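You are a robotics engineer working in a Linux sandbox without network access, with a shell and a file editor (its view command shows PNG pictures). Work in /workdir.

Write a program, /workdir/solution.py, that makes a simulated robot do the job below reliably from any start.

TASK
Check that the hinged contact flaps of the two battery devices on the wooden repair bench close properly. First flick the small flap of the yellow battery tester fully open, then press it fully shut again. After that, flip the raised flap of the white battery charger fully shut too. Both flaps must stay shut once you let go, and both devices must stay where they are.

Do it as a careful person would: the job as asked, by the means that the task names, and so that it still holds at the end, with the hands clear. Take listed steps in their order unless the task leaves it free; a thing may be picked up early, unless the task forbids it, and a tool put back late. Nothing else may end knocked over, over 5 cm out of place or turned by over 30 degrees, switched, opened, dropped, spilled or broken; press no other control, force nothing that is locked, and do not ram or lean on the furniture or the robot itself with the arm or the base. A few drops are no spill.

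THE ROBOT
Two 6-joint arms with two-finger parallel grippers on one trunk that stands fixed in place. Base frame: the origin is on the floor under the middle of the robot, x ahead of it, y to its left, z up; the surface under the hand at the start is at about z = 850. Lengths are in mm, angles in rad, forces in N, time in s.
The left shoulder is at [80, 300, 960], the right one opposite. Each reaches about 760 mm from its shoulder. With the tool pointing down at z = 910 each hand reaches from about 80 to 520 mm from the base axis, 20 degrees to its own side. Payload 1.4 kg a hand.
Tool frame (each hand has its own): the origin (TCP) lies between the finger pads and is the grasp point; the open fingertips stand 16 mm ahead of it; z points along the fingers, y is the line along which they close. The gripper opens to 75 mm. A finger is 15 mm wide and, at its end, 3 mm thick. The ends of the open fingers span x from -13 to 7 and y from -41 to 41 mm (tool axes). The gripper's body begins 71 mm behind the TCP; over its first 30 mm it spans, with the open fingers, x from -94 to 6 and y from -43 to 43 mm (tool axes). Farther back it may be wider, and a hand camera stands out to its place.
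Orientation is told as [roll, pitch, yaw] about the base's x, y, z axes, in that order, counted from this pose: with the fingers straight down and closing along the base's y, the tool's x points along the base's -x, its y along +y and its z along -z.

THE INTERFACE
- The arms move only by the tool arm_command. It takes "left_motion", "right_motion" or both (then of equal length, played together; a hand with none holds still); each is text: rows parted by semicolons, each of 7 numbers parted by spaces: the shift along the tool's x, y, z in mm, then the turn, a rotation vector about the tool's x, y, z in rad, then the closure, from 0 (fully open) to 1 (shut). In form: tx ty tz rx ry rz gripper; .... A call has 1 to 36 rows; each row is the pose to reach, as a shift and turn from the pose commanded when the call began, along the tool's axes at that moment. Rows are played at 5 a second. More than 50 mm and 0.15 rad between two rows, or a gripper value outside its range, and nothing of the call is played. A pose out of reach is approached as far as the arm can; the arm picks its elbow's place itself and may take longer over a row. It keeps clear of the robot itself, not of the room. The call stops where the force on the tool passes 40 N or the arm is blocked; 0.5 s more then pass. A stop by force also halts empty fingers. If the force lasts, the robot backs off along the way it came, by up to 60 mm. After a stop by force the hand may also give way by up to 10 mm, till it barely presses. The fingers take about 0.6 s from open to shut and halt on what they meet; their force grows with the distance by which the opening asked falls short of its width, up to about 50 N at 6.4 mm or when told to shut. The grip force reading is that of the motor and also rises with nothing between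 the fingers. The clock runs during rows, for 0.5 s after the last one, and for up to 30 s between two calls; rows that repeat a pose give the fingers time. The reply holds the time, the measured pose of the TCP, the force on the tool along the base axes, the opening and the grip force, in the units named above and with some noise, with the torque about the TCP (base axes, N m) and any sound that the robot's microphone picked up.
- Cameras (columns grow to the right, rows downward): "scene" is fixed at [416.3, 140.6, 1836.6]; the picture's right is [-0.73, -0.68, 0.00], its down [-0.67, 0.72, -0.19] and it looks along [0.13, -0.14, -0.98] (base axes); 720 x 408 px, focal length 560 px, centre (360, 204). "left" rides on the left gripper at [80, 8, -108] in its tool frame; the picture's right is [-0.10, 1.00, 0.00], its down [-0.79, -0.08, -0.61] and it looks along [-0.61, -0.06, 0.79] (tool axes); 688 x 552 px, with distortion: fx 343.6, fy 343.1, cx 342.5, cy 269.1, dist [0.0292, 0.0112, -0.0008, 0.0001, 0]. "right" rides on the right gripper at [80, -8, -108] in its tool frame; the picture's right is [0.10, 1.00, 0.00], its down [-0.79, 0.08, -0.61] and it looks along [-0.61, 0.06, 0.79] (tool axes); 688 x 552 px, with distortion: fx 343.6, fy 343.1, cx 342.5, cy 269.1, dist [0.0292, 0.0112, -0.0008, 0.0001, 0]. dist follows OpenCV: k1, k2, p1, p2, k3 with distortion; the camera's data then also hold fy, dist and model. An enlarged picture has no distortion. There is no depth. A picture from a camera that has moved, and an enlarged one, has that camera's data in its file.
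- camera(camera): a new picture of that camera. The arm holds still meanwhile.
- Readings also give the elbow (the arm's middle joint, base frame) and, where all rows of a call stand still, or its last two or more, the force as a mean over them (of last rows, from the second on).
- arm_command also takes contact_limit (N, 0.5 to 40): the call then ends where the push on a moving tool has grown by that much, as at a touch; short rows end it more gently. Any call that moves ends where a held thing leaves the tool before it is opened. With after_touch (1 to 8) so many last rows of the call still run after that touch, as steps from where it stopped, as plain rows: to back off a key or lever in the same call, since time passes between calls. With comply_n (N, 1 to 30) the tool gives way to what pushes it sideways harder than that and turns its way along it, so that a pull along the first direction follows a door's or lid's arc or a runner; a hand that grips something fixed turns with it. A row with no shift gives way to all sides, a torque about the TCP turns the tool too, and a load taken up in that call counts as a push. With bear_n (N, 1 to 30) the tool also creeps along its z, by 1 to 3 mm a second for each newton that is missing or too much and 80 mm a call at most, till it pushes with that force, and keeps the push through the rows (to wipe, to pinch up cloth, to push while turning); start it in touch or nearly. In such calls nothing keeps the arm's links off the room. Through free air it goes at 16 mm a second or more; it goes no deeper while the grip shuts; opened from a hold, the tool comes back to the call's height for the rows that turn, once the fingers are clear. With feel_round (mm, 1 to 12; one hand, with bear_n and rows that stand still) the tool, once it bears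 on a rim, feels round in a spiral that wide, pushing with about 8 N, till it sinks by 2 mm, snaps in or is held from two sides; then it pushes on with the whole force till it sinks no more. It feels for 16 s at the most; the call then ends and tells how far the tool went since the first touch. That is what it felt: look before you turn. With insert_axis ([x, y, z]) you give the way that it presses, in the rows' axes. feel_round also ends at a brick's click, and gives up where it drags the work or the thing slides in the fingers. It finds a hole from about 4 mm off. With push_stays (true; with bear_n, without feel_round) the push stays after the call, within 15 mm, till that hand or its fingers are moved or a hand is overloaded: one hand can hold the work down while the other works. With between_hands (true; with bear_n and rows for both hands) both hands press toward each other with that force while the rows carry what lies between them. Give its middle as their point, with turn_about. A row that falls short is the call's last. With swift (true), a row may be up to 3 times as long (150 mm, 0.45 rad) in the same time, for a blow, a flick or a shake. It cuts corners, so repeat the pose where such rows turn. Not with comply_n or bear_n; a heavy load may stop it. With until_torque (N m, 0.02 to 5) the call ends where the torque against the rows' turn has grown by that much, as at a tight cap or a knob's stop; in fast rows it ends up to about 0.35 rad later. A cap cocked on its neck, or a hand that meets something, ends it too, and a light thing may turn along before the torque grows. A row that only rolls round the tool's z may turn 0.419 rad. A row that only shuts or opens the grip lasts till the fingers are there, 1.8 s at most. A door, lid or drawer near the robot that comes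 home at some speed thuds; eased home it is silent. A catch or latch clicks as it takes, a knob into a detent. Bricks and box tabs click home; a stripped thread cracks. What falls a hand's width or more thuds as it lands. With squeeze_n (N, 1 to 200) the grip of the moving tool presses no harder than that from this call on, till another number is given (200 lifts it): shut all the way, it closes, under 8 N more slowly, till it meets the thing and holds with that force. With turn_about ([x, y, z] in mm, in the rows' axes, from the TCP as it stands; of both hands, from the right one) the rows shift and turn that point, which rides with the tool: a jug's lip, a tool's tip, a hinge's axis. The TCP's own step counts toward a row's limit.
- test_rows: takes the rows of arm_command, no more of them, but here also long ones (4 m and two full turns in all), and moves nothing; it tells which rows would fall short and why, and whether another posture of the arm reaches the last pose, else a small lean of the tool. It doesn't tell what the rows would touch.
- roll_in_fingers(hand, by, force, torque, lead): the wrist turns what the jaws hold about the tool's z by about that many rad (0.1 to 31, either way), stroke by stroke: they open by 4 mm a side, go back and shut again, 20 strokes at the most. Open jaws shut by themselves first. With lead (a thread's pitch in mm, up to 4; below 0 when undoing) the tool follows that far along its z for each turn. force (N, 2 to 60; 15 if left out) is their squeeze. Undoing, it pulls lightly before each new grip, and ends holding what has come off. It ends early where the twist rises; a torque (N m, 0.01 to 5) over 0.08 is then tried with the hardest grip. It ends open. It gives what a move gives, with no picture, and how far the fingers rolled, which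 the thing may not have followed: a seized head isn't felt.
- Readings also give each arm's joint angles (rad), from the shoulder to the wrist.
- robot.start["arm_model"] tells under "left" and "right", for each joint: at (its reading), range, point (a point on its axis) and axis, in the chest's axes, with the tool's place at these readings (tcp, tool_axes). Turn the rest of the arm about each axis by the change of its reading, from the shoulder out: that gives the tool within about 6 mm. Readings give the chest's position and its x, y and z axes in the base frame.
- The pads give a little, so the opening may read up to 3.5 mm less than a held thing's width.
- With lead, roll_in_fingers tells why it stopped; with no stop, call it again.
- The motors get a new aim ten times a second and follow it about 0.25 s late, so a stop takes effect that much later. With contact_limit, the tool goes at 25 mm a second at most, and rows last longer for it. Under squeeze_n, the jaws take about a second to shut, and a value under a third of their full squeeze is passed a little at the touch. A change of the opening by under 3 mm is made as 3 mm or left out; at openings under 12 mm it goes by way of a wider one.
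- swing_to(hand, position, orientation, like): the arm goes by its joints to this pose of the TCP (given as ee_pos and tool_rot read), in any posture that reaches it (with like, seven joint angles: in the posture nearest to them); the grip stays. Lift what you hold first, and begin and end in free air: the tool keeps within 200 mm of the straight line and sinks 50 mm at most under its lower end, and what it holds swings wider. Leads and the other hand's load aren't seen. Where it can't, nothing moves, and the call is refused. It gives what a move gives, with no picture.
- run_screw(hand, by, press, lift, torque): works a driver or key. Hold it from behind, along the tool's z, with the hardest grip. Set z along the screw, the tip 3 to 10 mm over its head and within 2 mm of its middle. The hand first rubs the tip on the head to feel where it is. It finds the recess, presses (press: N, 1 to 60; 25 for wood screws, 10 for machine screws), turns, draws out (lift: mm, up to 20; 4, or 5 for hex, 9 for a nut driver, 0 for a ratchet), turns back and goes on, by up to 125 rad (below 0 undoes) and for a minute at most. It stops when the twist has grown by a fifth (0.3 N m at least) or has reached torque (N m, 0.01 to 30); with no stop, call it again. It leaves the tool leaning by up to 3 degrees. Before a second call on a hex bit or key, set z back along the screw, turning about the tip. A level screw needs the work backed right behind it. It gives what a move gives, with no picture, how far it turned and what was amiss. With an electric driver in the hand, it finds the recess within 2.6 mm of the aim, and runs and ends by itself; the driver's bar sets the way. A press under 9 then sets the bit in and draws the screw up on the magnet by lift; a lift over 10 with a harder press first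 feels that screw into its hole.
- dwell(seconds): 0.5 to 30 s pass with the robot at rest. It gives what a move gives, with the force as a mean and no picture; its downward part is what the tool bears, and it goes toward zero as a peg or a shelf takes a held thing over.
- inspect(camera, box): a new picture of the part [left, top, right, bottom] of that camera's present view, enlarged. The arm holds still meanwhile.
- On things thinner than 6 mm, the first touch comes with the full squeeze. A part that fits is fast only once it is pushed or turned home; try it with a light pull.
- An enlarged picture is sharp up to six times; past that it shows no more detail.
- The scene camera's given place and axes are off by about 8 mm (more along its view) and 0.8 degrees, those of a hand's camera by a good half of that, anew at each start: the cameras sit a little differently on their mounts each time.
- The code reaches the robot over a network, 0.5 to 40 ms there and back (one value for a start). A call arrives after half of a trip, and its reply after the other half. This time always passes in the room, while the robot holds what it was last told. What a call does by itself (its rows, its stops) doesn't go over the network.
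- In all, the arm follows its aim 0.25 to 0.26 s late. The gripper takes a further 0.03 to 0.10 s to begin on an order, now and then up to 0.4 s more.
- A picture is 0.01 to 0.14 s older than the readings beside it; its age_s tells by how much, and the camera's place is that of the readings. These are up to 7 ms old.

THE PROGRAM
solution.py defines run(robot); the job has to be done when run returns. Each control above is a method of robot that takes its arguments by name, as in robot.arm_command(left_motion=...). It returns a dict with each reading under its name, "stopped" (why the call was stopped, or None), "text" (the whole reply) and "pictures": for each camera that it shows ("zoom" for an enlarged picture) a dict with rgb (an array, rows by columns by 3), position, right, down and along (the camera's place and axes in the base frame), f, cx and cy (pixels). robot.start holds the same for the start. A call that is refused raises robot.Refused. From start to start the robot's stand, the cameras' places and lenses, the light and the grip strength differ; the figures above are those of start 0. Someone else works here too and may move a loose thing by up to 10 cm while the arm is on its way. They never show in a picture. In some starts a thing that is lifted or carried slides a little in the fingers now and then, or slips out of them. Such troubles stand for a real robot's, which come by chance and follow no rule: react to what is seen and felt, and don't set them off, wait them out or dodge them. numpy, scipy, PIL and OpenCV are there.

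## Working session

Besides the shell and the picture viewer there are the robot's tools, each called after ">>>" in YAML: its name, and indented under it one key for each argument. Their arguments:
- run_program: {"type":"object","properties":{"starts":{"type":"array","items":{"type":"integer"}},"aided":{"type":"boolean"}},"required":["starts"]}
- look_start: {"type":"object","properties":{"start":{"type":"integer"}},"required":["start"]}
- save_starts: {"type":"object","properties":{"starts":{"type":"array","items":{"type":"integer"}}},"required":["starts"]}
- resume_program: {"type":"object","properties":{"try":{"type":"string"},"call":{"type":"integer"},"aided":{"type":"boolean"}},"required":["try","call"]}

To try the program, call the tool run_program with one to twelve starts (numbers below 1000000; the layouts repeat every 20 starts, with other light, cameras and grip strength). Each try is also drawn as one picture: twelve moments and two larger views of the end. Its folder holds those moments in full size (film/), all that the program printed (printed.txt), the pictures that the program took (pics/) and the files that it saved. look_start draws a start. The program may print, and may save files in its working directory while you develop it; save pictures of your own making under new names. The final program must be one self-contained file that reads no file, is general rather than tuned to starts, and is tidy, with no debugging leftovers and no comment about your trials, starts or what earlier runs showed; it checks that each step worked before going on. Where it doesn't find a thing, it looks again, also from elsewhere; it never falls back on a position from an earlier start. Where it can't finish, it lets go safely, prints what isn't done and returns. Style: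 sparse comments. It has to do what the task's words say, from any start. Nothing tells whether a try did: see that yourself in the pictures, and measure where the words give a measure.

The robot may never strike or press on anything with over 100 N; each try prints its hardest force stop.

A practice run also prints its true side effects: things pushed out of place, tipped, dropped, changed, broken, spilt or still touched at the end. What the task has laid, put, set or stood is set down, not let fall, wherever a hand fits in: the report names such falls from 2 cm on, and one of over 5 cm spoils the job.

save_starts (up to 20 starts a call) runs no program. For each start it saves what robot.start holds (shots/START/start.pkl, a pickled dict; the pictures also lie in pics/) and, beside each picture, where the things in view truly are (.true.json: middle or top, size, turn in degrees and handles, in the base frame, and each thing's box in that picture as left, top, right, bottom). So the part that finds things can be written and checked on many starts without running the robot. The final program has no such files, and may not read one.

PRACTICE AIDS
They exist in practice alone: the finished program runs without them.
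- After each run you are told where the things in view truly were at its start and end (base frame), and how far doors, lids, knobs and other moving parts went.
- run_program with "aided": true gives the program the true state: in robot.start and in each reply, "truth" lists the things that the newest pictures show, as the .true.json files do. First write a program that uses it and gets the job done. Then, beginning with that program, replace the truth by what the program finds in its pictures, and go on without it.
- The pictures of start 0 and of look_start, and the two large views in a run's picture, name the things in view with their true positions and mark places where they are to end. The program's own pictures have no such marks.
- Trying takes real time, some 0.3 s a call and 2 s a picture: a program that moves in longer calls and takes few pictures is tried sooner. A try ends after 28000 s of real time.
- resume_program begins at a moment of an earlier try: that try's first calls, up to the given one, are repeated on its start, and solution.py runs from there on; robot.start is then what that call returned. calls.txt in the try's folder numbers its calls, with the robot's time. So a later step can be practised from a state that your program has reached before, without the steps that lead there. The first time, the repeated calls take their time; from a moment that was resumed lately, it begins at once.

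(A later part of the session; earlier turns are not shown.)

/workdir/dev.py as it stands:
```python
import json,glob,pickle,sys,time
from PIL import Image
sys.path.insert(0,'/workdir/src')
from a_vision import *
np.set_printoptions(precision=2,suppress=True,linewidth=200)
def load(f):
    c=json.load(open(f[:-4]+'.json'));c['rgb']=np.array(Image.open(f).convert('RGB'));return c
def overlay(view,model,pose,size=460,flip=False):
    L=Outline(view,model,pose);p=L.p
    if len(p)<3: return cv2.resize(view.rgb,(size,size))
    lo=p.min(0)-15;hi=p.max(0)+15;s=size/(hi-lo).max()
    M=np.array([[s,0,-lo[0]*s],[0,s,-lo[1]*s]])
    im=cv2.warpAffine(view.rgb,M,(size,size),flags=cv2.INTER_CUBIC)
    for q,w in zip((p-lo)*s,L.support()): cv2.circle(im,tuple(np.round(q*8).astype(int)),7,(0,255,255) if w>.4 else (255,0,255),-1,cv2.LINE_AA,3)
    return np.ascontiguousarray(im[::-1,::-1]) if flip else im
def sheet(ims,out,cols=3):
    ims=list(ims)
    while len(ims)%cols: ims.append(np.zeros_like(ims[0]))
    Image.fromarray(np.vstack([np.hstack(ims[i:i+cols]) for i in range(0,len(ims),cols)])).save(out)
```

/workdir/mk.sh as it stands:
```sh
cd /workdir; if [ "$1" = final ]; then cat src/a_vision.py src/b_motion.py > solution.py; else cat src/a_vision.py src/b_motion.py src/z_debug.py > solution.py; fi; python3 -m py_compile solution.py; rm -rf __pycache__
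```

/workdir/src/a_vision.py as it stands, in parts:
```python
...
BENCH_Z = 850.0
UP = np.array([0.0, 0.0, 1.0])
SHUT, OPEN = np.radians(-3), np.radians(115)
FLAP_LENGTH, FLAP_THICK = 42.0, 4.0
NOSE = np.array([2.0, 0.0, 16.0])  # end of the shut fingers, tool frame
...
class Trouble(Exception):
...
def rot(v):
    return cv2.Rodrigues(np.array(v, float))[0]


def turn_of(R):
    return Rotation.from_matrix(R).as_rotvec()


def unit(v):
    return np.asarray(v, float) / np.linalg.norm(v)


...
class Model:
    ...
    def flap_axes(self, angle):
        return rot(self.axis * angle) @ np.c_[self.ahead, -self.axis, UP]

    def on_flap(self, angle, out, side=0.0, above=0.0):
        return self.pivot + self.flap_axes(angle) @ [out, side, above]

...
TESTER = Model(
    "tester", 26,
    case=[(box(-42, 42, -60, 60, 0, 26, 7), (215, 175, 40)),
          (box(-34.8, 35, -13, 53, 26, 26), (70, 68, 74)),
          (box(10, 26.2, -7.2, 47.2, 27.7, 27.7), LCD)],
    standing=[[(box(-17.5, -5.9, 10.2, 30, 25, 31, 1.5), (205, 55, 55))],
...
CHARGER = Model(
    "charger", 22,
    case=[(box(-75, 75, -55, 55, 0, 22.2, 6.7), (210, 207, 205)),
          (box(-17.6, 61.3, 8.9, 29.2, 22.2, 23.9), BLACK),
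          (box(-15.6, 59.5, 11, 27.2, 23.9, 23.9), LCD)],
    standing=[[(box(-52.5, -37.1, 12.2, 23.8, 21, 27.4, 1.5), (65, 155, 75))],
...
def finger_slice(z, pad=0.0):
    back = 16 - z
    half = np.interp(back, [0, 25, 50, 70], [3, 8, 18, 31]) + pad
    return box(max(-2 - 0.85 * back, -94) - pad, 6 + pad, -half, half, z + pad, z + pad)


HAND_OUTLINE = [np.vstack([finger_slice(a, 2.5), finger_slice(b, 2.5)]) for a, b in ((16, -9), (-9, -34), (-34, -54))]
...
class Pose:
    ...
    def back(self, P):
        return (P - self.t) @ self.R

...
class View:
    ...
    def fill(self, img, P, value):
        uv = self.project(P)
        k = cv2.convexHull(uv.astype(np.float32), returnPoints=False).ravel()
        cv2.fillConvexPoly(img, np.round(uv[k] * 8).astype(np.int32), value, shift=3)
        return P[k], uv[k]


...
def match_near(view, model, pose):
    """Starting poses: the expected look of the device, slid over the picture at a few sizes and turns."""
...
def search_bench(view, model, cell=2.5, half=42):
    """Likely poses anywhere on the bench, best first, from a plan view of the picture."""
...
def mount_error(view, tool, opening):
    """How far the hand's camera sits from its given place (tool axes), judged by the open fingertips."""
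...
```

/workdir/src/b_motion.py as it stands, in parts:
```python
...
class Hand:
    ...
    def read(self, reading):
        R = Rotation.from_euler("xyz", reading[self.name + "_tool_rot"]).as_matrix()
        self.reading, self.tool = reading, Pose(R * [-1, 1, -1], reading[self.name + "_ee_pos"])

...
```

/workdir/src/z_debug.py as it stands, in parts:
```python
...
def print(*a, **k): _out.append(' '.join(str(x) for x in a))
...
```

```bash
cd /workdir && cat > an.py <<'E'
from dev import *
import re
exec(open('src/b_motion.py').read())
class Rb: pass
def loadrun(d):
    mv,st=pickle.load(open(d+'/moves.pkl','rb'));L=pickle.load(open(d+'/looks.pkl','rb'))
    r=Rb();r.start=st;H={n:Hand(r,n) for n in('left','right')}
    k=-1;looks=[]
    for line in open(d+'/log.txt'):
        if line.startswith('  t='): k+=1
        if line.startswith('LOOK'): looks.append((L[int(line.split()[1])],mv[k],line))
    return H,mv,looks,st
def fk(h,q):
    A,t,axes,points=np.eye(3),np.zeros(3),[],[]
    for point,axis,change in zip(h.points,h.axes,q-h.at):
        points.append(A@point+t);axes.append(A@axis);Q=rot(axis*change);A,t=A@Q,t+A@(point-Q@point)
    T=Pose(A@h.model_tool.R,A@h.model_tool.t+t);p=T(NOSE)
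    return T,np.r_[np.cross(axes,p-np.array(points)).T,np.array(axes).T]
def err(A,B): return np.r_[A(NOSE)-B(NOSE),turn_of(A.R@B.R.T)]
E
cat > t3.py <<'E'
from an import *
np.set_printoptions(precision=1)
for s in (1,2):
  H,mv,looks,st=loadrun(f'runs/009_start{s}')
  if s==1: print(st['arm_model']['left']); print(st.keys())
  for m in mv:
    h=H[m['hand']];q=np.array(m['q'])[h.joints];T,J=fk(h,q)
    e=err(Pose(*m['tool']),T);d=np.linalg.solve(J,err(Pose(*m['tool']),Pose(*m['aim'])))
    print(m['hand'][0],'q',np.degrees(q),'model err',e[:3],np.degrees(e[3:]),'play mrad',d*1000)
E
python3 t3.py
```

```text
{'at': [0.00105, 0.4653, 0.0, 1.62752, 1.0458, 1.57638, -0.00541], 'range': [[-2.58309, 3.01942], [-1.53589, 2.05949], [0.0, 0.0], [0.03491, 3.05433], [-1.53589, 1.53589], [0.03491, 3.10669], [-2.05949, 2.05949]], 'point': [[60.0, 300.0, -40.9], [80.0, 300.0, 0.0], [80.0, 300.0, 0.0], [198.5, 299.8, 235.9], [440.8, 299.6, 165.7], [480.5, 299.6, 91.9], [441.1, 299.8, 56.4]], 'axis': [[0.0, 0.0, -1.0], [0.001, 1.0, 0.0], [0.0, 0.0, 0.0], [0.001, 1.0, 0.0], [0.001, 1.0, 0.0], [1.0, -0.001, 0.0029], [-0.0029, -0.0057, 1.0]], 'slides': [False, False, False, False, False, False, False], 'tcp': [397.4, 300.8, -74.7], 'tool_axes': [[-1.0, 0.0064, -0.0028], [0.0064, 1.0, 0.0057], [0.0029, 0.0057, -1.0]]}
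dict_keys(['stopped', 'text', 't', 'left_ee_pos', 'left_tool_rot', 'left_wrist_force', 'left_wrist_torque', 'left_gripper_width', 'left_grasp_force', 'left_joint angles', 'left_elbow', 'right_ee_pos', 'right_tool_rot', 'right_wrist_force', 'right_wrist_torque', 'right_gripper_width', 'right_grasp_force', 'right_joint angles', 'right_elbow', 'chest position', 'chest axes', 'truth', 'arm_model'])
l q [-0.1 24.9 81.4 74.4 90.4 -0.4] model err [ 0.3 -0.3  0.9] [-0.  -0.1 -0. ] play mrad [-1.7 10.9 12.4 -7.2  2.1  0.3]
l q [ -0.2 -12.3 108.8  45.4  89.9  -0.3] model err [-0.1  0.5 -0.1] [-0.  0. -0.] play mrad [-0.9  6.  -8.2  8.  -1.  -3.9]
l q [  4.9  10.7 115.2 -10.2  75.6  82.8] model err [0.1 0.3 0.4] [-0.1 -0.1 -0. ] play mrad [-4.  -8.4 -6.6 11.9 -5.  -6.9]
l q [ 12.8  28.6 118.8 -33.4  82.8  85.2] model err [-0.1  0.6 -0.6] [ 0.1  0.1 -0. ] play mrad [ 0.4 -9.2 -8.4 10.7  2.7  4.1]
l q [ 12.8  29.1 119.5 -34.5  82.8  85.2] model err [0.7 0.4 1.4] [-0.  -0.1 -0. ] play mrad [ -0.1 -10.3  -8.2  10.5   2.1   4. ]
l q [ 11.8  35.1 109.7 -30.9  81.9  84.7] model err [0.1 0.5 0.8] [ 0.  -0.   0.1] play mrad [  4.  -10.7   6.7  -6.2   6.5   4.3]
l q [ 11.6  35.1 109.3 -30.5  81.8  84.6] model err [ 0.1 -0.7  0.7] [-0.  -0.1 -0.1] play mrad [  4.2 -10.3   8.7 -10.6   6.4   4.7]
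l q [ 10.8  34.4  95.5 -16.1  81.   84.2] model err [ 0.2  0.4 -0.5] [ 0.  -0.  -0.1] play mrad [  2.  -10.8  11.2 -14.5   3.1   1.6]
l q [  8.3  11.6 116.7 -13.8  78.7  83.2] model err [0.4 0.5 0.4] [ 0.  -0.   0.1] play mrad [  3.7  21.1 -12.8 -13.8   6.5   3.8]
l q [ -2.7  21.3 107.7 -18.9  49.1  54.6] model err [0.5 0.3 0.9] [-0.  -0.1 -0.1] play mrad [ 3.6 -8.2  8.6 -2.9  8.8  2.5]
l q [ 4.3 49.8 64.3 -6.4 55.4 57. ] model err [0.5 0.3 0.1] [-0. -0.  0.] play mrad [ -2.9 -16.2  13.6  -5.3  -1.8  -9.4]
l q [ 4.5 50.4 63.9 -6.4 55.6 57.1] model err [0.5 1.1 0.1] [0.  0.  0.1] play mrad [ -2.6 -15.3   8.9   4.6  -1.5  -9.4]
l q [  4.5  53.4  66.8 -12.9  55.6  57.2] model err [0.4 0.9 0.3] [ 0.  -0.   0.1] play mrad [ -2.6 -15.4  -8.3  11.8  -0.8  -8.6]
l q [  4.5  53.5  67.9 -13.8  55.6  57.2] model err [0.4 0.7 0.9] [0.  0.  0.1] play mrad [ -2.7 -12.4 -11.6  17.3  -1.5  -8.2]
l q [  5.   38.6  97.9 -27.5  56.   57.4] model err [0.3 0.5 0.4] [-0.  -0.   0.1] play mrad [ -5.5  18.4 -10.7  11.7  -5.4  -7.5]
l q [  5.1  40.1  99.8 -34.3  56.   57.6] model err [0.3 0.4 0.5] [-0.  -0.  -0.1] play mrad [ -4.1 -20.4 -13.2  -6.7  -7.9  -5.4]
l q [ -2.9  22.7 106.6 -19.5  48.8  54.7] model err [ 0.3 -0.1  0.4] [ 0. -0. -0.] play mrad [  1.9  18.6 -12.6  -7.8   6.6   3. ]
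l q [ -9.1  13.3 115.7 -17.   42.9  51.5] model err [ 0.1  0.5 -0.7] [0.  0.1 0. ] play mrad [  2.1  16.2 -14.5  -2.3   5.4   1.8]
l q [ -0.5 -11.9 108.4  44.7  89.5   0.2] model err [ 0.1  0.6 -0.1] [ 0.  0. -0.] play mrad [ -7.1  13.4 -15.7  -3.9  -7.9   3.9]
r q [ 0.5 25.5 80.7 74.7 90.5 -0.2] model err [ 0.2  0.1 -0. ] [ 0.  0. -0.] play mrad [ 2.8 20.   0.  -1.   2.  -0.2]
r q [  0.4 -12.3 109.4  45.   90.3   0.1] model err [-0.   0.2 -0.2] [-0.1  0.  -0.1] play mrad [ 6.4  5.2 -1.7  5.4  7.   2.7]
r q [13.1 10.6 97.6 27.4 85.9 65.1] model err [ 0.7 -0.3 -0.1] [-0.   0.  -0.1] play mrad [-3.2 -7.   6.   8.4  7.3 -6.6]
r q [11.1 23.7 84.6 24.8 84.9 61.8] model err [0.3 0.5 0.3] [-0.1 -0.  -0. ] play mrad [ 4.6 -5.7  3.5  7.5  5.6  0.8]
r q [11.  25.1 90.3 16.8 84.9 61.7] model err [-0.1 -0.1 -0.8] [-0.   0.2 -0.1] play mrad [  4.4 -13.2  -6.4  11.4   6.1   1.6]
r q [11.  25.4 91.2 15.8 84.9 61.7] model err [ 0.6 -0.1  0.4] [ 0.  -0.  -0.1] play mrad [  3.8  -8.7 -13.1  13.6   5.7   1.2]
r q [17.8 28.1 88.3 15.8 89.5 66.1] model err [ 0.3  0.3 -0.3] [ 0. -0. -0.] play mrad [ -4.6 -11.   10.2  -6.8  -9.   -9.1]
r q [18.  29.7 90.9 10.2 89.5 66.4] model err [ 0.4 -0.   0.2] [-0.1 -0.   0. ] play mrad [ -3.2 -19.8 -13.3   2.   -9.2  -6.7]
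r q [ 12.7   8.6 101.   22.8  86.3  62.9] model err [ 0.2  0.6 -0.1] [ 0. -0.  0.] play mrad [  1.7  10.4 -10.3  -6.3   5.2  -0.5]
r q [ 11.7  -4.5 112.3  24.6  85.5  62.2] model err [ 0.2  0.4 -0.1] [-0.   0.1 -0. ] play mrad [  1.2  11.8 -11.5  -6.4   4.7  -0.8]
r q [  0.4 -12.6 109.5  44.2  89.9   0.4] model err [ 0. -0.  0.] [-0.  0.  0.] play mrad [ 4.   0.3 -0.5 -8.1 -3.8  3.9]
l q [ 0.3 25.2 78.5 76.8 90.3 -0.3] model err [-0.  -0.4 -0.2] [-0.  0. -0.] play mrad [ 1.5 11.8  8.9 -2.6  1.1  1.5]
l q [  0.4 -11.3 105.8  47.1  90.5   0.1] model err [-0.3 -0.1  0. ] [-0.  -0.   0.1] play mrad [  5.    7.6 -11.4   4.6   8.3   1.6]
l q [ 15.2  11.4 114.5 -11.1  84.9  87.6] model err [ 0.3 -0.1  0.1] [ 0.1 -0.   0. ] play mrad [ -2.4 -11.5  -7.   13.   -2.3  -2.7]
l q [ 19.2  37.9 104.6 -19.4  89.9  86.6] model err [ 0.2 -0.4  0.2] [-0.  -0.   0.1] play mrad [  0.5 -12.2  14.2   3.9   0.3   7.3]
l q [ 19.3  38.4 103.8 -19.4  90.   86.7] model err [-0.  -0.1 -0. ] [0. 0. 0.] play mrad [  2.2 -12.   13.9   0.1   1.6   8.2]
l q [ 19.2  38.4 104.6 -19.8  89.9  86.6] model err [ 0.4 -0.3 -0. ] [-0.  -0.1  0.1] play mrad [ 3.7  9.3 -1.  -1.5  3.1  9.1]
l q [ 19.1  37.5 105.2 -19.7  89.9  86.5] model err [-0.2 -0.8 -0.2] [-0.1  0.  -0. ] play mrad [ 4.4 13.9 -4.9 -5.1  3.5  9.4]
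l q [ 19.1  37.  105.7 -19.8  89.9  86.5] model err [-0.1 -0.2 -0.4] [ 0.  0. -0.] play mrad [ 4.3 15.3 -5.4 -6.1  4.   8.5]
l q [ 17.8  41.3  95.8 -14.5  88.9  85.7] model err [ 0.3  0.  -0.2] [-0.1 -0.  -0. ] play mrad [  5.9 -12.4  14.1  -4.9   6.    7.8]
l q [ 17.7  42.4  95.  -14.5  88.8  85.7] model err [-0.2 -0.   0. ] [0. 0. 0.] play mrad [  6.1 -14.3   9.8   8.1   7.5   8.3]
l q [ 17.7  42.7  94.8 -14.5  88.8  85.7] model err [ 0.2  0.5 -0.3] [0.1 0.  0. ] play mrad [  4.9 -14.5  10.3   9.9   6.7   7.7]
l q [16.7 43.5 79.3 -1.2 88.  85.1] model err [ 0.3 -0.   0.2] [-0.  0.  0.] play mrad [  5.1 -18.    9.6 -12.1   7.6   7.8]
l q [ 15.8  19.6 106.4  -3.7  87.3  84.7] model err [0.2 0.3 0.3] [-0.1  0.1  0. ] play mrad [  2.4  12.2 -13.3  -7.3   5.1   7.8]
l q [  7.   24.9 104.  -12.4  64.5  57.6] model err [-0.2 -0.6  0.5] [-0.  -0.1 -0.1] play mrad [  1.2 -11.9  13.1   5.8   1.4  10. ]
l q [11.  60.9 44.6  8.4 67.9 59.7] model err [0.  0.4 0.4] [-0.   0.   0.1] play mrad [ -2.4 -15.    6.6   5.8  -2.  -10.2]
l q [11.  61.6 43.9  8.4 67.9 59.8] model err [-0.1 -0.4  0.2] [ 0.  -0.  -0.1] play mrad [ -3.4 -10.4  -6.8  15.1  -4.8 -11.5]
l q [11.1 63.3 49.2  0.8 68.  59.9] model err [-0.2  0.3 -0.5] [-0.   0.2 -0. ] play mrad [ -3.8 -12.7 -16.9  19.9  -4.4  -9.2]
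l q [11.1 63.4 50.3 -0.2 68.  59.9] model err [0.2 0.3 0.7] [-0. -0.  0.] play mrad [ -4.2  -8.6 -19.1  19.   -4.2  -9.7]
l q [ 12.8  44.9  88.3 -18.3  69.5  60.6] model err [-0.1 -0.5 -0.3] [-0.   0.  -0.1] play mrad [ -5.5  21.9 -17.3  17.1  -7.5 -10.8]
l q [ 12.8  46.   90.3 -24.7  69.5  60.8] model err [-0.1 -0.9  0.1] [ 0. -0. -0.] play mrad [ -4.  -22.8 -11.1  -3.6  -5.   -7.5]
l q [  7.4  26.  102.9 -14.6  64.9  58.8] model err [ 0.1  0.4 -0.6] [-0.   0.   0.1] play mrad [  3.   12.7 -10.4 -10.3   8.5   4.8]
l q [  3.2  11.3 110.3  -5.8  61.1  56.8] model err [0.1 0.2 0.1] [-0.  -0.1  0. ] play mrad [ 3.6 11.2 -1.7 -9.4  7.2  4.7]
l q [  0.  -11.4 105.9  46.7  90.    0.3] model err [-0.  -0.3 -0.5] [ 0.   0.2 -0.1] play mrad [ -1.    9.2 -12.7  -0.7  -0.5   3.1]
r q [ 0.3 24.7 81.4 74.6 90.3 -0.3] model err [ 0.1 -0.  -0.1] [ 0. -0.  0.] play mrad [ 0.7  4.9 13.5 -6.4  0.1 -0.3]
r q [  0.2 -12.3 109.1  45.1  90.    0.1] model err [-0.2  0.2 -0.4] [-0.   0.   0.1] play mrad [ 2.3  7.6 -8.6  6.8 -0.8  0.2]
r q [  7.4   5.3 103.7  26.6  85.7  64.9] model err [ 0.2 -0.3  0.8] [ 0. -0.  0.] play mrad [ -3.2 -10.6   7.   10.4   2.4 -11.2]
r q [ 4.7 22.  87.2 25.6 83.  63.8] model err [ 0.2  0.3 -0. ] [-0.  -0.1 -0.1] play mrad [  5.  -13.9  14.3  -1.1  10.    5.4]
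r q [ 4.6 22.5 86.7 25.6 83.  63.8] model err [ 0.2  0.5 -0. ] [-0.  -0.1  0.1] play mrad [  4.5 -12.6  13.   -1.    9.7   5. ]
r q [ 4.7 24.2 92.4 17.6 83.  63.8] model err [ 0.1 -0.4 -0.4] [-0.  0.  0.] play mrad [  5.  -11.   -5.1   5.9   9.4   4.3]
r q [ 4.6 24.2 93.7 16.5 83.  63.8] model err [-0.1  0.1 -0.3] [-0.   0.1  0. ] play mrad [ 4.6 -6.6 -6.3  6.9 10.3  5.7]
r q [12.1 25.5 91.9 16.5 88.  68.7] model err [ 0.3 -0.3  0. ] [-0.  -0.1 -0. ] play mrad [ -1.  -13.2  14.2 -10.    0.9  -5.6]
r q [12.1 27.3 94.9 10.6 88.  68.7] model err [0.1 0.3 0.1] [ 0.1 -0.   0. ] play mrad [ -2.1 -18.5 -11.8   1.8  -2.3  -5. ]
r q [  6.8   6.9 103.6  23.7  84.3  65.3] model err [-0.1 -0.2 -0.7] [-0.  0. -0.] play mrad [  2.8  10.5  -3.5 -13.7   4.2   3. ]
r q [  5.2  -6.2 113.2  27.4  83.2  64.2] model err [0.2 0.1 0.1] [-0.  -0.1  0. ] play mrad [ 3.6 11.8 -8.9 -9.6  4.6  3.7]
r q [  0.3 -12.5 109.5  44.1  89.7   0.3] model err [ 0.3 -0.2 -0.2] [ 0. -0. -0.] play mrad [  3.2   5.6  -2.5 -11.3  -5.7   4.1]
```

```bash
cd /workdir && cat > t4.py <<'E'
from an import *
np.set_printoptions(precision=1)
def truth(line,name):
    m=re.search((r't' if name=='tester' else r'c')+r'\[(\d+), (-?\d+), \d+\]/(-?\d+)',line)
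    return np.array([float(m[1]),float(m[2])])
for s in (1,2,3,4,5):
  H,mv,looks,st=loadrun(f'runs/009_start{s}')
  for name,hn,M in (('tester','left',TESTER),('charger','right',CHARGER)):
    h=H[hn];LL=[l for l in looks if l[0]['model']==name]
    def seen(l,bias):
        d,m,line=l;tool=Pose(*m['tool']);q=np.array(m['q'])[h.joints]
        T0,J=fk(h,q);q=q+np.linalg.solve(J,err(tool,T0))
        T,J=fk(h,q+bias)
        R=T.R@tool.R.T@d['pR'];t=T(tool.back(d['pt']))
        return Pose(R,t),T(NOSE),J
    for use in (None,[0]):
        bias=np.zeros(6)
        for it in range(4 if use else 0):
            A=[np.eye(6)/np.radians(2.5)];b=[-bias/np.radians(2.5)]
            for i in use:
                P,n,J=seen(LL[i],bias)
                tilt=np.cross(P.R[:,2],UP)
                z=850+P.back(n)[2]
                A+=[J[3:5]/0.012,J[2:3]/2];b+=[tilt[:2]/0.012,[(z-n[2])/2]]
            bias=bias+np.linalg.lstsq(np.vstack(A),np.concatenate(b),rcond=None)[0]
        out=[]
        for l in LL:
            P,n,J=seen(l,bias);R=rot(UP*seen(LL[0],bias)[0].yaw) if use else np.eye(3)
            p=n-R@P.back(n);out.append(p-np.r_[truth(l[2],name),850])
        print(s,name,'bias',np.degrees(bias),'first',out[0],'then',*[o-out[0] for o in out[1:]])
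E
python3 t4.py
```

```text
1 tester bias [0. 0. 0. 0. 0. 0.] first [-0.6 -2.6 -2.6] then [0.7 0.9 1.7] [0.8 2.  0.4] [0.9 2.2 1.5] [1.4 2.8 2. ]
1 tester bias [ 0.  -0.5 -0.2  1.4 -0.4  1.3] first [-3.7 -4.7 -0.2] then [3.4 1.4 1.5] [1.4 2.  0.3] [0.4 2.1 2.5] [1.  2.8 3. ]
1 charger bias [0. 0. 0. 0. 0. 0.] first [-0.1  2.9  1.6] then [ 1.  -2.2  1. ]
1 charger bias [ 0.  -0.5  0.   2.6 -1.4  1.5] first [-10.8   5.7  -0.4] then [ 1.3 -2.1  0.5]
2 tester bias [0. 0. 0. 0. 0. 0.] first [ 22.6  -2.7 -40.7] then [-7.9  3.   3.3] [-3.7  3.2  1.5] [-2.2  0.6  6.9] [-1.1  1.6  5.8]
2 tester bias [ 0.  -0.7 -1.4 -5.  -1.3  3.3] first [ 32.2 -10.8   0.5] then [-0.1  0.5  1.8] [0.9 2.  0.3] [-0.8  1.9  2.8] [-0.7  3.2  2.3]
2 charger bias [0. 0. 0. 0. 0. 0.] first [ 1.1  1.1 -2.5] then [ 1.1 -2.6  0.5]
2 charger bias [ 0.  -0.5 -0.4  1.3  0.5 -0.4] first [-1.  -2.6 -0.2] then [ 1.2 -2.4  0.5]
3 tester bias [0. 0. 0. 0. 0. 0.] first [-0.9 -3.8  1.9] then [0.1 0.3 1.1] [-0.   2.   0.8] [ 0.2  0.9 -1.2] [ 0.8  2.2 -0.5]
3 tester bias [ 0.  -0.1  0.1  1.2 -0.9  2.1] first [-4.3 -6.5 -0.2] then [0.1 0.6 0.7] [-0.   2.   0.6] [-0.9  0.7  0.7] [-0.3  2.   1.4]
3 charger bias [0. 0. 0. 0. 0. 0.] first [0.4 4.  5.2] then [ 1.3 -2.6  1. ]
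3 charger bias [ 0.  -0.2  0.2  1.9  0.   0.2] first [-4.3 -0.8 -0.3] then [ 1.4 -2.4  0.6]
4 tester bias [0. 0. 0. 0. 0. 0.] first [ 0.7 -0.8  0.7] then [0.3 1.1 1.5] [0.3 2.3 0.8] [-1.9  2.5  0.7] [-1.   1.8  1.2]
4 tester bias [ 0.  -0.3 -0.1  1.1  0.4 -0.5] first [-0.8  0.6 -0.2] then [1.2 1.  1.5] [0.5 2.3 0.8] [-0.9  1.8  1.7] [-0.   1.1  2.2]
4 charger bias [0. 0. 0. 0. 0. 0.] first [  3.5  -1.3 -16.3] then [ 0.2 -1.6  1.8]
4 charger bias [ 0.  -0.6 -0.8 -1.8 -0.4  0.2] first [9.5 3.5 0.2] then [ 0.8 -1.9  1.3]
5 tester bias [0. 0. 0. 0. 0. 0.] first [-10.   -4.5  19.7] then [0.2 2.1 1.6] [-0.4  2.3  1.4] [-2.9  4.4 -3.3] [-1.9  4.3 -2.2]
5 tester bias [ 0.  -0.1  0.7  3.9  0.1  0.2] first [-20.3  -2.4  -0.5] then [2.3 3.2 1.2] [1.5 2.  0.6] [-0.4  2.1  0.9] [0.1 2.1 2. ]
5 charger bias [0. 0. 0. 0. 0. 0.] first [-3.7  7.5 17.1] then [-0.5 -3.4  3.3]
5 charger bias [ 0.   0.   0.7  5.1 -0.5  0.9] first [-22.8   5.   -0.6] then [ 1.1 -3.5  1. ]
```

```bash
cd /workdir && cp src/b_motion.py /tmp/b_old.py && cat > src/b_motion.py <<'E'


# ---------------------------------------------------------------- the arms

SLACK = np.array([4, 13, 11, 10, 6, 6]) / 1000  # rad by which friction makes each joint trail its aim


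def attitude(heading, dip, side, roll=np.pi / 2):
    """Fingers along heading, dipped below level, and rolled so that the camera is on the right (side 1) or left."""
    z = np.array([np.cos(dip) * np.cos(heading), np.cos(dip) * np.sin(heading), -np.sin(dip)])
    y = np.array([-np.sin(heading), np.cos(heading), 0])
    return np.c_[np.cross(y, z), y, z] @ rot(UP * -side * roll)


class Hand:
    """An arm, steered by the end of its shut fingers: the nose."""

    def __init__(self, robot, name):
        self.robot, self.name, self.side = robot, name, 1 if name == "left" else -1
        arm = robot.start["arm_model"][name]
        chest = Pose(np.array(robot.start["chest axes"]).T, robot.start["chest position"])
        self.joints = [i for i, (lo, hi) in enumerate(arm["range"]) if hi > lo]
        self.at, self.range = np.array(arm["at"])[self.joints], np.array(arm["range"])[self.joints]
        self.points = chest(np.array(arm["point"])[self.joints])
        self.axes = np.array(arm["axis"])[self.joints] @ chest.R.T
        self.model_tool = Pose(chest.R @ np.array(arm["tool_axes"]).T, chest(np.array(arm["tcp"])))
        self.bias = np.zeros(6)
        self.read(robot.start)
        self.aim, self.facing, self.grip = self.q, self.tool.R, 0.0
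        self.rest = self.nose + 150 * UP
        self.camera, self.out = None, False

    def chain(self, q):
        """The tool's pose at these joint angles, and how each joint shifts the nose and turns the tool."""
        A, t, axes, points = np.eye(3), np.zeros(3), [], []
        for point, axis, change in zip(self.points, self.axes, q - self.at):
            points.append(A @ point + t)
            axes.append(A @ axis)
            Q = rot(axis * change)
            A, t = A @ Q, t + A @ (point - Q @ point)
        tool = Pose(A @ self.model_tool.R, A @ self.model_tool.t + t)
        return tool, np.r_[np.cross(axes, tool(NOSE) - np.array(points)).T, np.array(axes).T]

    def solve(self, nose, R, q, bias):
        weight = np.repeat([1.0, 200.0], 3)
        for _ in range(40):
            tool, J = self.chain(q + bias)
            miss, J = weight * np.r_[nose - tool(NOSE), turn_of(R @ tool.R.T)], weight[:, None] * J
            if np.linalg.norm(miss) < 0.05:
                return q
            step = np.linalg.solve(J.T @ J + 50 * np.eye(6), J.T @ miss)
            q = np.clip(q + step * 0.4 / max(0.4, abs(step).max()), *self.range.T)
        return None

    def read(self, reading):
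        R = Rotation.from_euler("xyz", reading[self.name + "_tool_rot"]).as_matrix() * [-1, 1, -1]
        rough = np.array(reading[self.name + "_joint angles"])[self.joints]
        fine = self.solve(reading[self.name + "_ee_pos"] + R @ NOSE, R, rough, 0)
        self.reading, self.q = reading, rough if fine is None else fine

    @property
    def tool(self):
        return self.chain(self.q + self.bias)[0]

    @property
    def nose(self):
        return self.tool(NOSE)

    def calibrate(self, seen):
        """Finds the joints' zero errors from a device as seen, which truly stands upright on the bench."""
        upright, height = seen.R[:, 2] @ self.tool.R, BENCH_Z + seen.back(self.nose)[2]
        spread = np.r_[2, 0.012, 0.012, np.full(6, 0.045)]
        for _ in range(3):
            tool, J = self.chain(self.q + self.bias)
            miss = np.r_[height - tool(NOSE)[2], np.cross(tool.R @ upright, UP)[:2], -self.bias]
            A = np.vstack([J[2:5], np.eye(6)]) / spread[:, None]
            self.bias = self.bias + np.linalg.lstsq(A, miss / spread, rcond=None)[0]

    def bearing(self, p):
        return np.arctan2(*(p - self.points[0])[1::-1])

    def reaches(self, noses, R, bend):
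        """Whether the nose gets to all these places with the joints off their ends and the elbow this much bent."""
        q = np.array([0, 0.4, 1.6, 0, self.range[4].mean(), 0])
        for nose in noses:
            q = self.solve(nose, R, q, self.bias)
            if q is None or q[2] < bend or abs(q[:, None] - self.range).min() < 0.12:
                return False
        return True

    def move(self, noses, R=None, pace=35.0):
        """Takes the nose through these places, pace mm a row, turning to R on the way."""
        self.facing = self.facing if R is None else R
        start, way = self.tool.R, np.vstack([self.nose, *noses])
        turn = turn_of(start.T @ self.facing)
        legs = np.linalg.norm(np.diff(way, axis=0), axis=1) + 1e-6
        share = np.r_[0, np.cumsum(legs)] / legs.sum()
        counts = np.ceil(np.maximum(legs / pace, np.diff(share) * np.linalg.norm(turn) / 0.11)).astype(int)
        q, lead, aims = self.q, self.aim - self.q, []
        limits = np.minimum(-SLACK, lead), np.maximum(SLACK, lead)
        for i, count in enumerate(counts):
            for s in np.arange(1, count + 1) / count:
                A = start @ rot(turn * (share[i] + s * (share[i + 1] - share[i])))
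                goal = self.solve(way[i] + s * (way[i + 1] - way[i]), A, q, self.bias)
                if goal is None:
                    raise Trouble(f"the way is out of the {self.name} arm's reach")
                # A joint that turns round takes up its slack first, or the nose would sag off its line.
                before, lead = lead, np.clip(lead + 10 * (goal - q), *limits)
                if abs(lead - before).max() > 0.005:
                    aims.append(q + lead)
                q = goal
                aims.append(q + lead)
        aims.append(aims[-1])
        for first in range(0, len(aims), 36):
            self.play(aims[first:first + 36])

    def play(self, aims):
        begin = self.chain(self.aim)[0]
        rows = [[*begin.back(p.t), *turn_of(begin.R.T @ p.R), self.grip] for p, _ in map(self.chain, aims)]
        text = ";".join(" ".join(f"{v:.5f}" for v in row) for row in rows)
        self.read(self.robot.arm_command(**{self.name + "_motion": text}))
        self.aim = aims[-1]
        if self.reading["stopped"] or "out of reach" in self.reading["text"]:
            self.aim = self.q
            raise Trouble(f"the {self.name} arm fell short: {self.reading['stopped'] or 'out of reach'}")

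    def go(self, noses, R=None, pace=20.0):
        """Like move, and makes sure that the nose has got there."""
        self.move(noses, R, pace)
        for _ in range(4):
            if np.linalg.norm(noses[-1] - self.nose) < 3:
                return
            self.move(noses[-1:], pace=4)
        if np.linalg.norm(noses[-1] - self.nose) > 6:
            raise Trouble(f"the {self.name} hand does not get to its place")

    def picture(self):
        return View(self.robot.camera(camera=self.name)["pictures"][self.name])

    def view(self):
        view, tool = self.picture(), self.tool
        view.R, view.pos = tool.R @ self.camera.R, tool(self.camera.t)
        for P in HAND_OUTLINE:
            view.fill(view.hidden, tool(P), 1)
        return view

    def get_ready(self):
        """At first use: calibrates the camera on the open fingertips, then lifts the hand and shuts it."""
        if self.camera is None:
            view, start = View(self.robot.start["pictures"][self.name]), self.nose
            for shift in (None, [20, 0, 40], [30, 25, 60], [30, -25, 60]):
                if shift:
                    self.move([start + shift])
                    view = self.picture()
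                error = mount_error(view, self.tool, self.reading[self.name + "_gripper_width"])
                if error is not None:
                    break
            self.camera = Pose(self.tool.R.T @ view.R, self.tool.back(view.pos) + (0 if error is None else error))
            self.grip = 1.0
            self.move([start + 70 * UP])
            self.move([self.rest], attitude(0, 0.9, self.side, 0))
        self.out = True

    def withdraw(self):
        if self.out:
            back, here = -unit(self.tool.R[:, 2] * [1, 1, 0]), self.nose
            if here[2] < self.rest[2] - 20:
                self.move([here + 25 * back + 8 * UP, np.r_[(here + 60 * back)[:2], self.rest[2]]], self.tool.R, 15)
            self.move([self.rest], attitude(0, 0.9, self.side, 0))
            self.out = False


# ---------------------------------------------------------------- the job

FINGER_POINTS = np.vstack([np.linspace(a, b, 12) for z in range(16, -55, -3)
                           for a, b in zip(finger_slice(z)[[0, 2, 6, 4]], finger_slice(z)[[2, 6, 4, 0]])]) - NOSE


class Device:
    """Where a device is, as the hand that saw it last counts it, and how its flap stands."""

    def __init__(self, robot, model, hands):
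        self.robot, self.model, self.hands = robot, model, hands
        self.place, self.angle = None, None

    def search(self, view, leeway):
        pose, quality = max((fit(view, self.model, p, p, leeway) for p in search_bench(view, self.model)),
                            key=lambda found: found[1])
        if quality > 0.62:
            self.place, self.angle = Pose(rot(UP * pose.yaw), np.r_[pose.t[:2], BENCH_Z]), pose.angle
        return quality > 0.62

    def survey(self):
        """Finds the device anywhere on the bench: from above, or else with a hand's camera."""
        for hand in self.hands:
            hand.withdraw()
        for _ in range(2):
            if self.search(View(self.robot.camera(camera="scene")["pictures"]["scene"]), [30, 30, 8, 0.015, 0.015, 0.2]):
                return
        for hand in self.hands:
            hand.get_ready()
            for heading in -hand.side * np.radians([15, 35, 55]):
                R = attitude(heading, 0.8, hand.side)
                hand.move([hand.rest + 60 * UP + 90 * R[:, 2] * [1, 1, 0]], R)
                if self.search(hand.view(), [30, 30, 30, 0.1, 0.1, 0.2]):
                    return
            hand.withdraw()
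        raise Trouble(f"no camera finds the {self.model.name}")

    def look(self, hand):
        """Measures the device against the fingers; tells whether it was where it was expected."""
        view, leeway = hand.view(), [30, 30, 30, 0.1, 0.1, 0.1]
        pose, quality = max((fit(view, self.model, p, self.place, leeway)
                             for p in [self.place] + match_near(view, self.model, self.place)), key=lambda found: found[1])
        if quality < 0.6:
            raise Trouble(f"the hand's camera does not see the {self.model.name}")
        shift = np.linalg.norm(pose(self.model.pivot) - self.at(0, 0, 0))
        turn = np.linalg.norm(turn_of(pose.R @ self.place.R.T))
        nose, axes = pose.back(hand.nose), hand.tool.R.T @ pose.R
        hand.calibrate(pose)
        R = rot(UP * Pose(hand.tool.R @ axes, pose.t).yaw)
        self.place, self.angle = Pose(R, hand.nose - R @ nose), pose.angle
        return shift < 10 and turn < 0.05

    def approach(self, plan):
        """Brings a hand near, until a look bears out the device's place and shows its flap."""
        for back, up in ((100, 80), (100, 80), (125, 75), (80, 85), (110, 105)):
            hand, R = plan(self)
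            for other in self.hands:
                if other is not hand:
                    other.withdraw()
            hand.get_ready()
            hand.move([self.viewpoint(R, back, up)], R)
            if self.look(hand) and self.angle is not None:
                return hand, R
        raise Trouble(f"the {self.model.name}'s flap can't be made out")

    def viewpoint(self, R, back=100, up=80):
        return self.at(0, 0, up) - back * unit(R[:, 2] * [1, 1, 0])

    def at(self, ahead, side, up):
        """A place counted from the middle of the hinge."""
        return self.place(self.model.on_flap(0, ahead, side, up))

    @property
    def heading(self):
        """The level direction in which the flap opens."""
        return np.arctan2(*(self.place.R @ -self.model.ahead)[1::-1])


def under_flap(device, degrees):
    """Where the nose bears on the flap's underside at this angle."""
    return device.place(device.model.on_flap(np.radians(degrees), 30, 0, -FLAP_THICK / 2 - 2))


def plan_opening(device):
    """A hand and an attitude that put the thin side of the fingers under the flap's free end."""
    places = [device.at(100, 0, 80), device.at(30, 0, -22), under_flap(device, 125)]
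    for bend in (1.0, 0.7):
        for hand in device.hands:
            for dip in np.radians([25, 20, 16]):
                for slant in np.radians([20, 10, 30, 0, 40, -10, -20, -30]):
                    R = attitude(device.heading - hand.side * slant, dip, hand.side)
                    if hand.reaches(places, R, bend):
                        return hand, R
    raise Trouble(f"no hand reaches under the {device.model.name}'s flap")


def behind_flap(device, R):
    """Where the nose can go down just behind the raised flap, counted from the hinge: ahead and side."""
    model = device.model
    hinge = device.place.R @ model.flap_axes(0)
    side = -np.sign(R[:, 2] @ hinge[:, 1]) * max(model.width / 2 - 30, model.width / 10)
    fingers = np.vstack([FINGER_POINTS @ R.T @ hinge + [0, side, up] for up in (24, 32, 40)])
    to_flap = model.flap_axes(0).T @ model.flap_axes(OPEN)
    half = np.array([FLAP_LENGTH, model.width, FLAP_THICK]) / 2
    for ahead in np.arange(-20.0, -70, -1):
        outside = np.abs((fingers + [ahead, 0, 0]) @ to_flap - [half[0], 0, 0]) - half
        if np.linalg.norm(np.maximum(outside, 0), axis=1).min() > 7:
            break
    return ahead, side


def plan_shutting(device):
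    """A hand and an attitude that bring the straight side of the fingers behind the flap."""
    options = []
    for rank, hand in enumerate(device.hands):
        for slant in np.radians(np.arange(30, 150, 5)):
            heading = device.heading - hand.side * slant
            swerve = abs(np.angle(np.exp(1j * (heading - hand.bearing(device.at(0, 0, 0))))))
            for dip in np.radians(np.arange(15, 50, 5)):
                if swerve < 1.0:
                    merit = 2.5 * min(np.sin(slant), 0.7) + 1.3 * dip - 0.2 * swerve - 0.3 * rank
                    options.append((merit, hand, attitude(heading, dip, hand.side, np.radians(70))))
    options.sort(key=lambda option: -option[0])
    for bend in (1.0, 0.7):
        for _, hand, R in options:
            if hand.reaches([device.at(-20, 0, 25)], R, bend):
                ahead, side = behind_flap(device, R)
                if hand.reaches([device.at(ahead, side, 25), device.at(ahead, side, 65), device.at(30, side, 0)], R, bend):
                    return hand, R
    raise Trouble(f"no hand reaches behind the {device.model.name}'s flap")


def open_flap(device, attempt):
    hand, R = device.approach(plan_opening)
    hand.go([device.at(80, 0, 30), device.at(68, 0, -22)])
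    if not device.look(hand):
        raise Trouble(f"the {device.model.name} has been moved")
    hand.go([device.at(55, 0, -22), device.at(30, 0, -22)], pace=8)
    hand.move([under_flap(device, a) for a in np.linspace(0, min(100 + 7 * attempt, 120), 6)], pace=12)
    hand.move([device.at(25, 0, 45), device.viewpoint(R)], pace=20)
    device.approach(plan_shutting)  # the flap's angle shows best from the side
    if device.angle < OPEN - np.radians(5):
        raise Trouble(f"the flap stands at {np.degrees(device.angle):.0f} degrees")


def shut_flap(device, attempt):
    hand, R = device.approach(plan_shutting)
    ahead, side = behind_flap(device, R)
    hand.go([device.at(ahead, side, 65)])
    hand.go([device.at(ahead, side, 25)], pace=8)
    hand.move([device.at(27, side, 25)], pace=7)
    hand.move([device.at(28, side, -4 - 5 * attempt)], pace=4)
    hand.move([device.at(28, side, 40), device.viewpoint(R)], pace=20)
    device.approach(plan_shutting)
    if device.angle > SHUT + np.radians(5):
        raise Trouble(f"the flap stands at {np.degrees(device.angle):.0f} degrees")


def run(robot):
    left, right = Hand(robot, "left"), Hand(robot, "right")
    tester, charger = Device(robot, TESTER, [left, right]), Device(robot, CHARGER, [right, left])
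    tester.survey()
    open_flap(tester, 0)
    shut_flap(tester, 0)
    charger.survey()
    shut_flap(charger, 0)
    right.withdraw()
E
cat > src/z_debug.py <<'E'


# ---- debugging wrapper (not part of the final program)
import pickle as _pk
np.set_printoptions(precision=1, suppress=True, linewidth=200)
_log, _mv, _dev, _last, _out = [], [], [], [], []
_print = print
def _say(*a): _out.append(' '.join(str(x) for x in a))
def print(*a):
    _say('PRINT', *a); _print(*a)
def _truth(r):
    out = []
    for x in r.get('truth') or []:
        if 'contact flap' in x['name']: out.append('%s=%.1f' % (x['name'].replace('battery ', '')[:4], x['now']))
        if x['name'] in ('battery tester', 'battery charger'): out.append('%s[%d, %d, %d]/%d' % (x['name'][8:9], *x['centre'], x['yaw']))
    return ' '.join(sorted(out))
def _rel(p):
    if not _dev: return ''
    d = _dev[-1]
    return (d.place.back(p) - d.model.pivot) @ d.model.flap_axes(0)
_move = Hand.move
def _dmove(self, noses, R=None, pace=35.0, **k):
    try: _move(self, noses, R, pace, **k)
    finally:
        r = self.reading
        _mv.append(dict(hand=self.name, noses=np.array(noses), pace=pace, aim=self.aim, tool=(self.tool.R, self.tool.t), q=self.q, bias=self.bias))
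        _say('  t=%.1f %s' % (r['t'], self.name[0]), 'rel', _rel(self.nose), 'miss', self.nose - noses[-1], 'lead', np.round((self.aim - self.q) * 1000).astype(int), 'F', r[self.name + '_wrist_force'], _truth(r), *[l for l in r['text'].split('\n') if 'heard' in l or 'reach' in l], r['stopped'] or '')
Hand.move = _dmove
_fit = fit
def fit(view, model, start, prior, leeway):
    p, q = _fit(view, model, start, prior, leeway)
    _last.append((q, p, view))
    return p, q
def _keep(model, tag):
    if not _last: return 0
    q, p, v = max(_last, key=lambda f: f[0])
    _log.append(dict(tag=tag, model=model.name, rgb=v.rgb, hidden=v.hidden, f=v.f, c=v.c, R=v.R, pos=v.pos, pR=p.R, pt=p.t, angle=p.angle, q=q))
    del _last[:]
    return q
_look = Device.look
def _dlook(self, hand, *a, **k):
    _dev.append(self); old = self.place.back(hand.nose); res = None
    try:
        res = _look(self, hand, *a, **k); return res
    finally:
        q = _keep(self.model, 'look')
        _say('LOOK %d' % (len(_log) - 1), self.model.name, 'q=%.2f' % q, res, 'place', self.place.t, '%.1f' % np.degrees(self.place.yaw), 'change', old - self.place.back(hand.nose), 'bias', np.degrees(hand.bias), 'angle', None if self.angle is None else round(float(np.degrees(self.angle)), 1), _truth(hand.reading))
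Device.look = _dlook
_search = Device.search
def _dsearch(self, *a, **k):
    try: return _search(self, *a, **k)
    finally:
        q = _keep(self.model, 'survey')
        _say('SURVEY %d' % (len(_log) - 1), self.model.name, 'q=%.2f' % q, self.place and (self.place.t, round(float(np.degrees(self.place.yaw)), 1)), self.angle and round(float(np.degrees(self.angle)), 1))
Device.search = _dsearch
def _wrap_plan(f):
    def g(*a, **k):
        r = f(*a, **k); R = r[1]
        _say('PLAN', f.__name__, r[0].name, 'heading %.0f dip %.0f' % (np.degrees(np.arctan2(R[1, 2], R[0, 2])), np.degrees(np.arcsin(-R[2, 2]))))
        return r
    return g
plan_opening, plan_shutting = _wrap_plan(plan_opening), _wrap_plan(plan_shutting)
_run = run
def run(robot):
    try: _run(robot)
    finally:
        _pk.dump(_log, open('looks.pkl', 'wb'))
        _pk.dump((_mv, {k: v for k, v in robot.start.items() if k != 'pictures'}), open('moves.pkl', 'wb'))
        open('log.txt', 'w').write('\n'.join(_out) + '\n')
E
sh mk.sh
cat > show.sh <<'E'
for d in "$@"; do echo "== $d"; sed -E 's/c\[610, -(10|60|110), 888\]\/180 //; s/  +/ /g' /workdir/runs/$d/log.txt | cut -c1-190; done
E
```

```text
(no output)
```

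>>> run_program:
  starts: [2,5]
  aided: true

```text
start 2: the program crashed; ended at 54 s after 26 calls; force stops 0; side effects: none; picture: runs/010_start2/film.png
truly, at the start (base frame, mm): battery tester contact flap middle [632.0, 64.0, 930.0], turned to -3.0 degrees (shut 0.0, open 115.0); charger contact flap middle [609.0, -171.0, 946.0], turned to 115.0 degrees (shut 0.0, open 115.0); battery charger plug middle [532.0, -280.0, 871.0], turned 89.0 degrees; battery charger cord middle [619.0, -248.0, 862.0]; hand tools drawer middle [537.0, -168.0, 731.0], slid to 0.0 (shut 0.0, open 300.0); battery tester test button middle [598.0, 120.0, 878.0], slid to -0.0 (shut 0.0, open 3.0); charger charge button middle [565.0, -92.0, 875.0], slid to -0.0 (shut 0.0, open 3.0); components drawer middle [537.0, 475.0, 731.0], slid to 0.0 (shut 0.0, open 300.0); battery charger middle [610.0, -110.0, 888.0], turned 180.0 degrees; battery tester middle [611.0, 100.0, 889.0], turned -90.0 degrees; red test lead middle [699.0, 345.0, 853.0]; amplifier valve middle [695.0, 205.0, 893.0], turned -90.0 degrees; pickup bobbin middle [696.0, -145.0, 858.0], turned -94.0 degrees; pickup winder reset button middle [718.0, -420.0, 904.0], slid to -0.0 (shut 0.0, open 3.0); pickup bobbin middle [745.0, -145.0, 858.0], turned -89.0 degrees; winder faceplate middle [775.0, -305.0, 941.0], turned to 0.0 degrees (shut 0.0, open 360.0)
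truly, at the end (base frame, mm): battery tester contact flap middle [642.0, 60.0, 930.0], turned to -3.0 degrees (shut 0.0, open 115.0); charger contact flap middle [609.0, -171.0, 946.0], turned to 115.0 degrees (shut 0.0, open 115.0); battery charger plug middle [532.0, -280.0, 871.0], turned 89.0 degrees; battery tester test button middle [605.0, 115.0, 878.0], slid to -0.0 (shut 0.0, open 3.0); battery tester middle [619.0, 95.0, 889.0], turned -87.0 degrees; amplifier valve middle [695.0, 205.0, 893.0], turned -90.0 degrees; battery charger cord middle [619.0, -248.0, 862.0]; hand tools drawer middle [537.0, -168.0, 731.0], slid to 0.0 (shut 0.0, open 300.0); charger charge button middle [565.0, -92.0, 875.0], slid to -0.0 (shut 0.0, open 3.0); amplifier valve middle [780.0, 205.0, 893.0], turned -90.0 degrees; battery charger middle [610.0, -110.0, 888.0], turned 180.0 degrees; red test lead middle [699.0, 345.0, 853.0]; pickup bobbin middle [696.0, -145.0, 858.0], turned -94.0 degrees; red test lead second plug middle [798.0, 295.0, 858.0], turned 0.0 degrees; pickup winder reset button middle [718.0, -420.0, 904.0], slid to -0.0 (shut 0.0, open 3.0); pickup bobbin middle [745.0, -145.0, 858.0], turned -89.0 degrees
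truly, parts that move: battery tester contact flap turns from 0 (shut) to 115 (open) degrees: -3 at the start, -3 to 115 on the way, -3 at the end; charger contact flap turns from 0 (shut) to 115 (open) degrees: 115 at the start, 115 to 115 on the way, 115 at the end; hand tools drawer slides from 0 (shut) to 300 (open) mm: 0 at the start, 0 to 0 on the way, 0 at the end; battery tester test button slides from 0 (shut) to 3 (open) mm: -0 at the start, -0 to -0 on the way, -0 at the end; charger charge button slides from 0 (shut) to 3 (open) mm: -0 at the start, -0 to -0 on the way, -0 at the end; components drawer slides from 0 (shut) to 300 (open) mm: 0 at the start, 0 to 0 on the way, 0 at the end; pickup winder reset button slides from 0 (shut) to 3 (open) mm: -0 at the start, -0 to -0 on the way, -0 at the end; winder faceplate turns from 0 (shut) to 360 (open) degrees: 0 at the start, 0 to 0 on the way, 0 at the end
Traceback (most recent call last):
  File "solution.py", line 748, in run
    try: _run(robot)
         ~~~~^^^^^^^
  File "solution.py", line 680, in run
    shut_flap(tester, 0)
    ~~~~~~~~~^^^^^^^^^^^
  File "solution.py", line 670, in shut_flap
    device.approach(plan_shutting)
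    ~~~~~~~~~~~~~~~^^^^^^^^^^^^^^^
  File "solution.py", line 572, in approach
    hand, R = plan(self)
              ~~~~^^^^^^
  File "solution.py", line 741, in g
    r = f(*a, **k); R = r[1]
  File "solution.py", line 646, in plan_shutting
    raise Trouble(f"no hand reaches behind the {device.model.name}'s flap")
<run_path>.Trouble: no hand reaches behind the tester's flap

start 5: the program ran to its end; ended at 80 s after 42 calls; force stops 0; side effects: none; picture: runs/010_start5/film.png
truly, at the start (base frame, mm): battery tester contact flap middle [632.0, 64.0, 930.0], turned to -3.0 degrees (shut 0.0, open 115.0); charger contact flap middle [609.0, -171.0, 946.0], turned to 115.0 degrees (shut 0.0, open 115.0); battery charger plug middle [532.0, -280.0, 871.0], turned 89.0 degrees; battery charger cord middle [619.0, -248.0, 862.0]; hand tools drawer middle [537.0, -168.0, 731.0], slid to 0.0 (shut 0.0, open 300.0); battery tester test button middle [598.0, 120.0, 878.0], slid to -0.0 (shut 0.0, open 3.0); charger charge button middle [565.0, -92.0, 875.0], slid to -0.0 (shut 0.0, open 3.0); components drawer middle [537.0, 475.0, 731.0], slid to 0.0 (shut 0.0, open 300.0); battery charger middle [610.0, -110.0, 888.0], turned 180.0 degrees; battery tester middle [611.0, 100.0, 889.0], turned -90.0 degrees; red test lead middle [699.0, 345.0, 853.0]; amplifier valve middle [695.0, 205.0, 893.0], turned -90.0 degrees; pickup bobbin middle [696.0, -145.0, 858.0], turned -94.0 degrees; pickup winder reset button middle [718.0, -420.0, 904.0], slid to -0.0 (shut 0.0, open 3.0); winder faceplate middle [775.0, -305.0, 941.0], turned to 0.0 degrees (shut 0.0, open 360.0); pickup bobbin middle [745.0, -145.0, 858.0], turned -89.0 degrees
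truly, at the end (base frame, mm): battery tester contact flap middle [632.0, 64.0, 930.0], turned to -3.0 degrees (shut 0.0, open 115.0); charger contact flap middle [609.0, -142.0, 927.0], turned to -3.0 degrees (shut 0.0, open 115.0); battery charger plug middle [532.0, -280.0, 871.0], turned 89.0 degrees; battery charger cord middle [619.0, -248.0, 862.0]; charger charge button middle [565.0, -92.0, 875.0], slid to -0.0 (shut 0.0, open 3.0); battery tester test button middle [598.0, 120.0, 878.0], slid to -0.0 (shut 0.0, open 3.0); battery charger middle [610.0, -110.0, 888.0], turned 180.0 degrees; battery tester middle [611.0, 100.0, 889.0], turned -90.0 degrees; amplifier valve middle [695.0, 205.0, 893.0], turned -90.0 degrees; red test lead middle [699.0, 345.0, 853.0]; hand tools drawer middle [537.0, -168.0, 731.0], slid to 0.0 (shut 0.0, open 300.0); pickup winder reset button middle [718.0, -420.0, 904.0], slid to -0.0 (shut 0.0, open 3.0); pickup bobbin middle [696.0, -145.0, 858.0], turned -94.0 degrees; components drawer middle [537.0, 475.0, 731.0], slid to 0.0 (shut 0.0, open 300.0); winder faceplate middle [775.0, -305.0, 941.0], turned to 0.0 degrees (shut 0.0, open 360.0); winder crank middle [775.0, -449.0, 969.0], turned to 0.0 degrees (shut 0.0, open 360.0)
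truly, parts that move: battery tester contact flap turns from 0 (shut) to 115 (open) degrees: -3 at the start, -3 to 115 on the way, -3 at the end; charger contact flap turns from 0 (shut) to 115 (open) degrees: 115 at the start, -3 to 115 on the way, -3 at the end; hand tools drawer slides from 0 (shut) to 300 (open) mm: 0 at the start, 0 to 0 on the way, 0 at the end; battery tester test button slides from 0 (shut) to 3 (open) mm: -0 at the start, -0 to -0 on the way, -0 at the end; charger charge button slides from 0 (shut) to 3 (open) mm: -0 at the start, -0 to -0 on the way, -0 at the end; components drawer slides from 0 (shut) to 300 (open) mm: 0 at the start, 0 to 0 on the way, 0 at the end; pickup winder reset button slides from 0 (shut) to 3 (open) mm: -0 at the start, -0 to -0 on the way, -0 at the end; winder faceplate turns from 0 (shut) to 360 (open) degrees: 0 at the start, 0 to 0 on the way, 0 at the end
```

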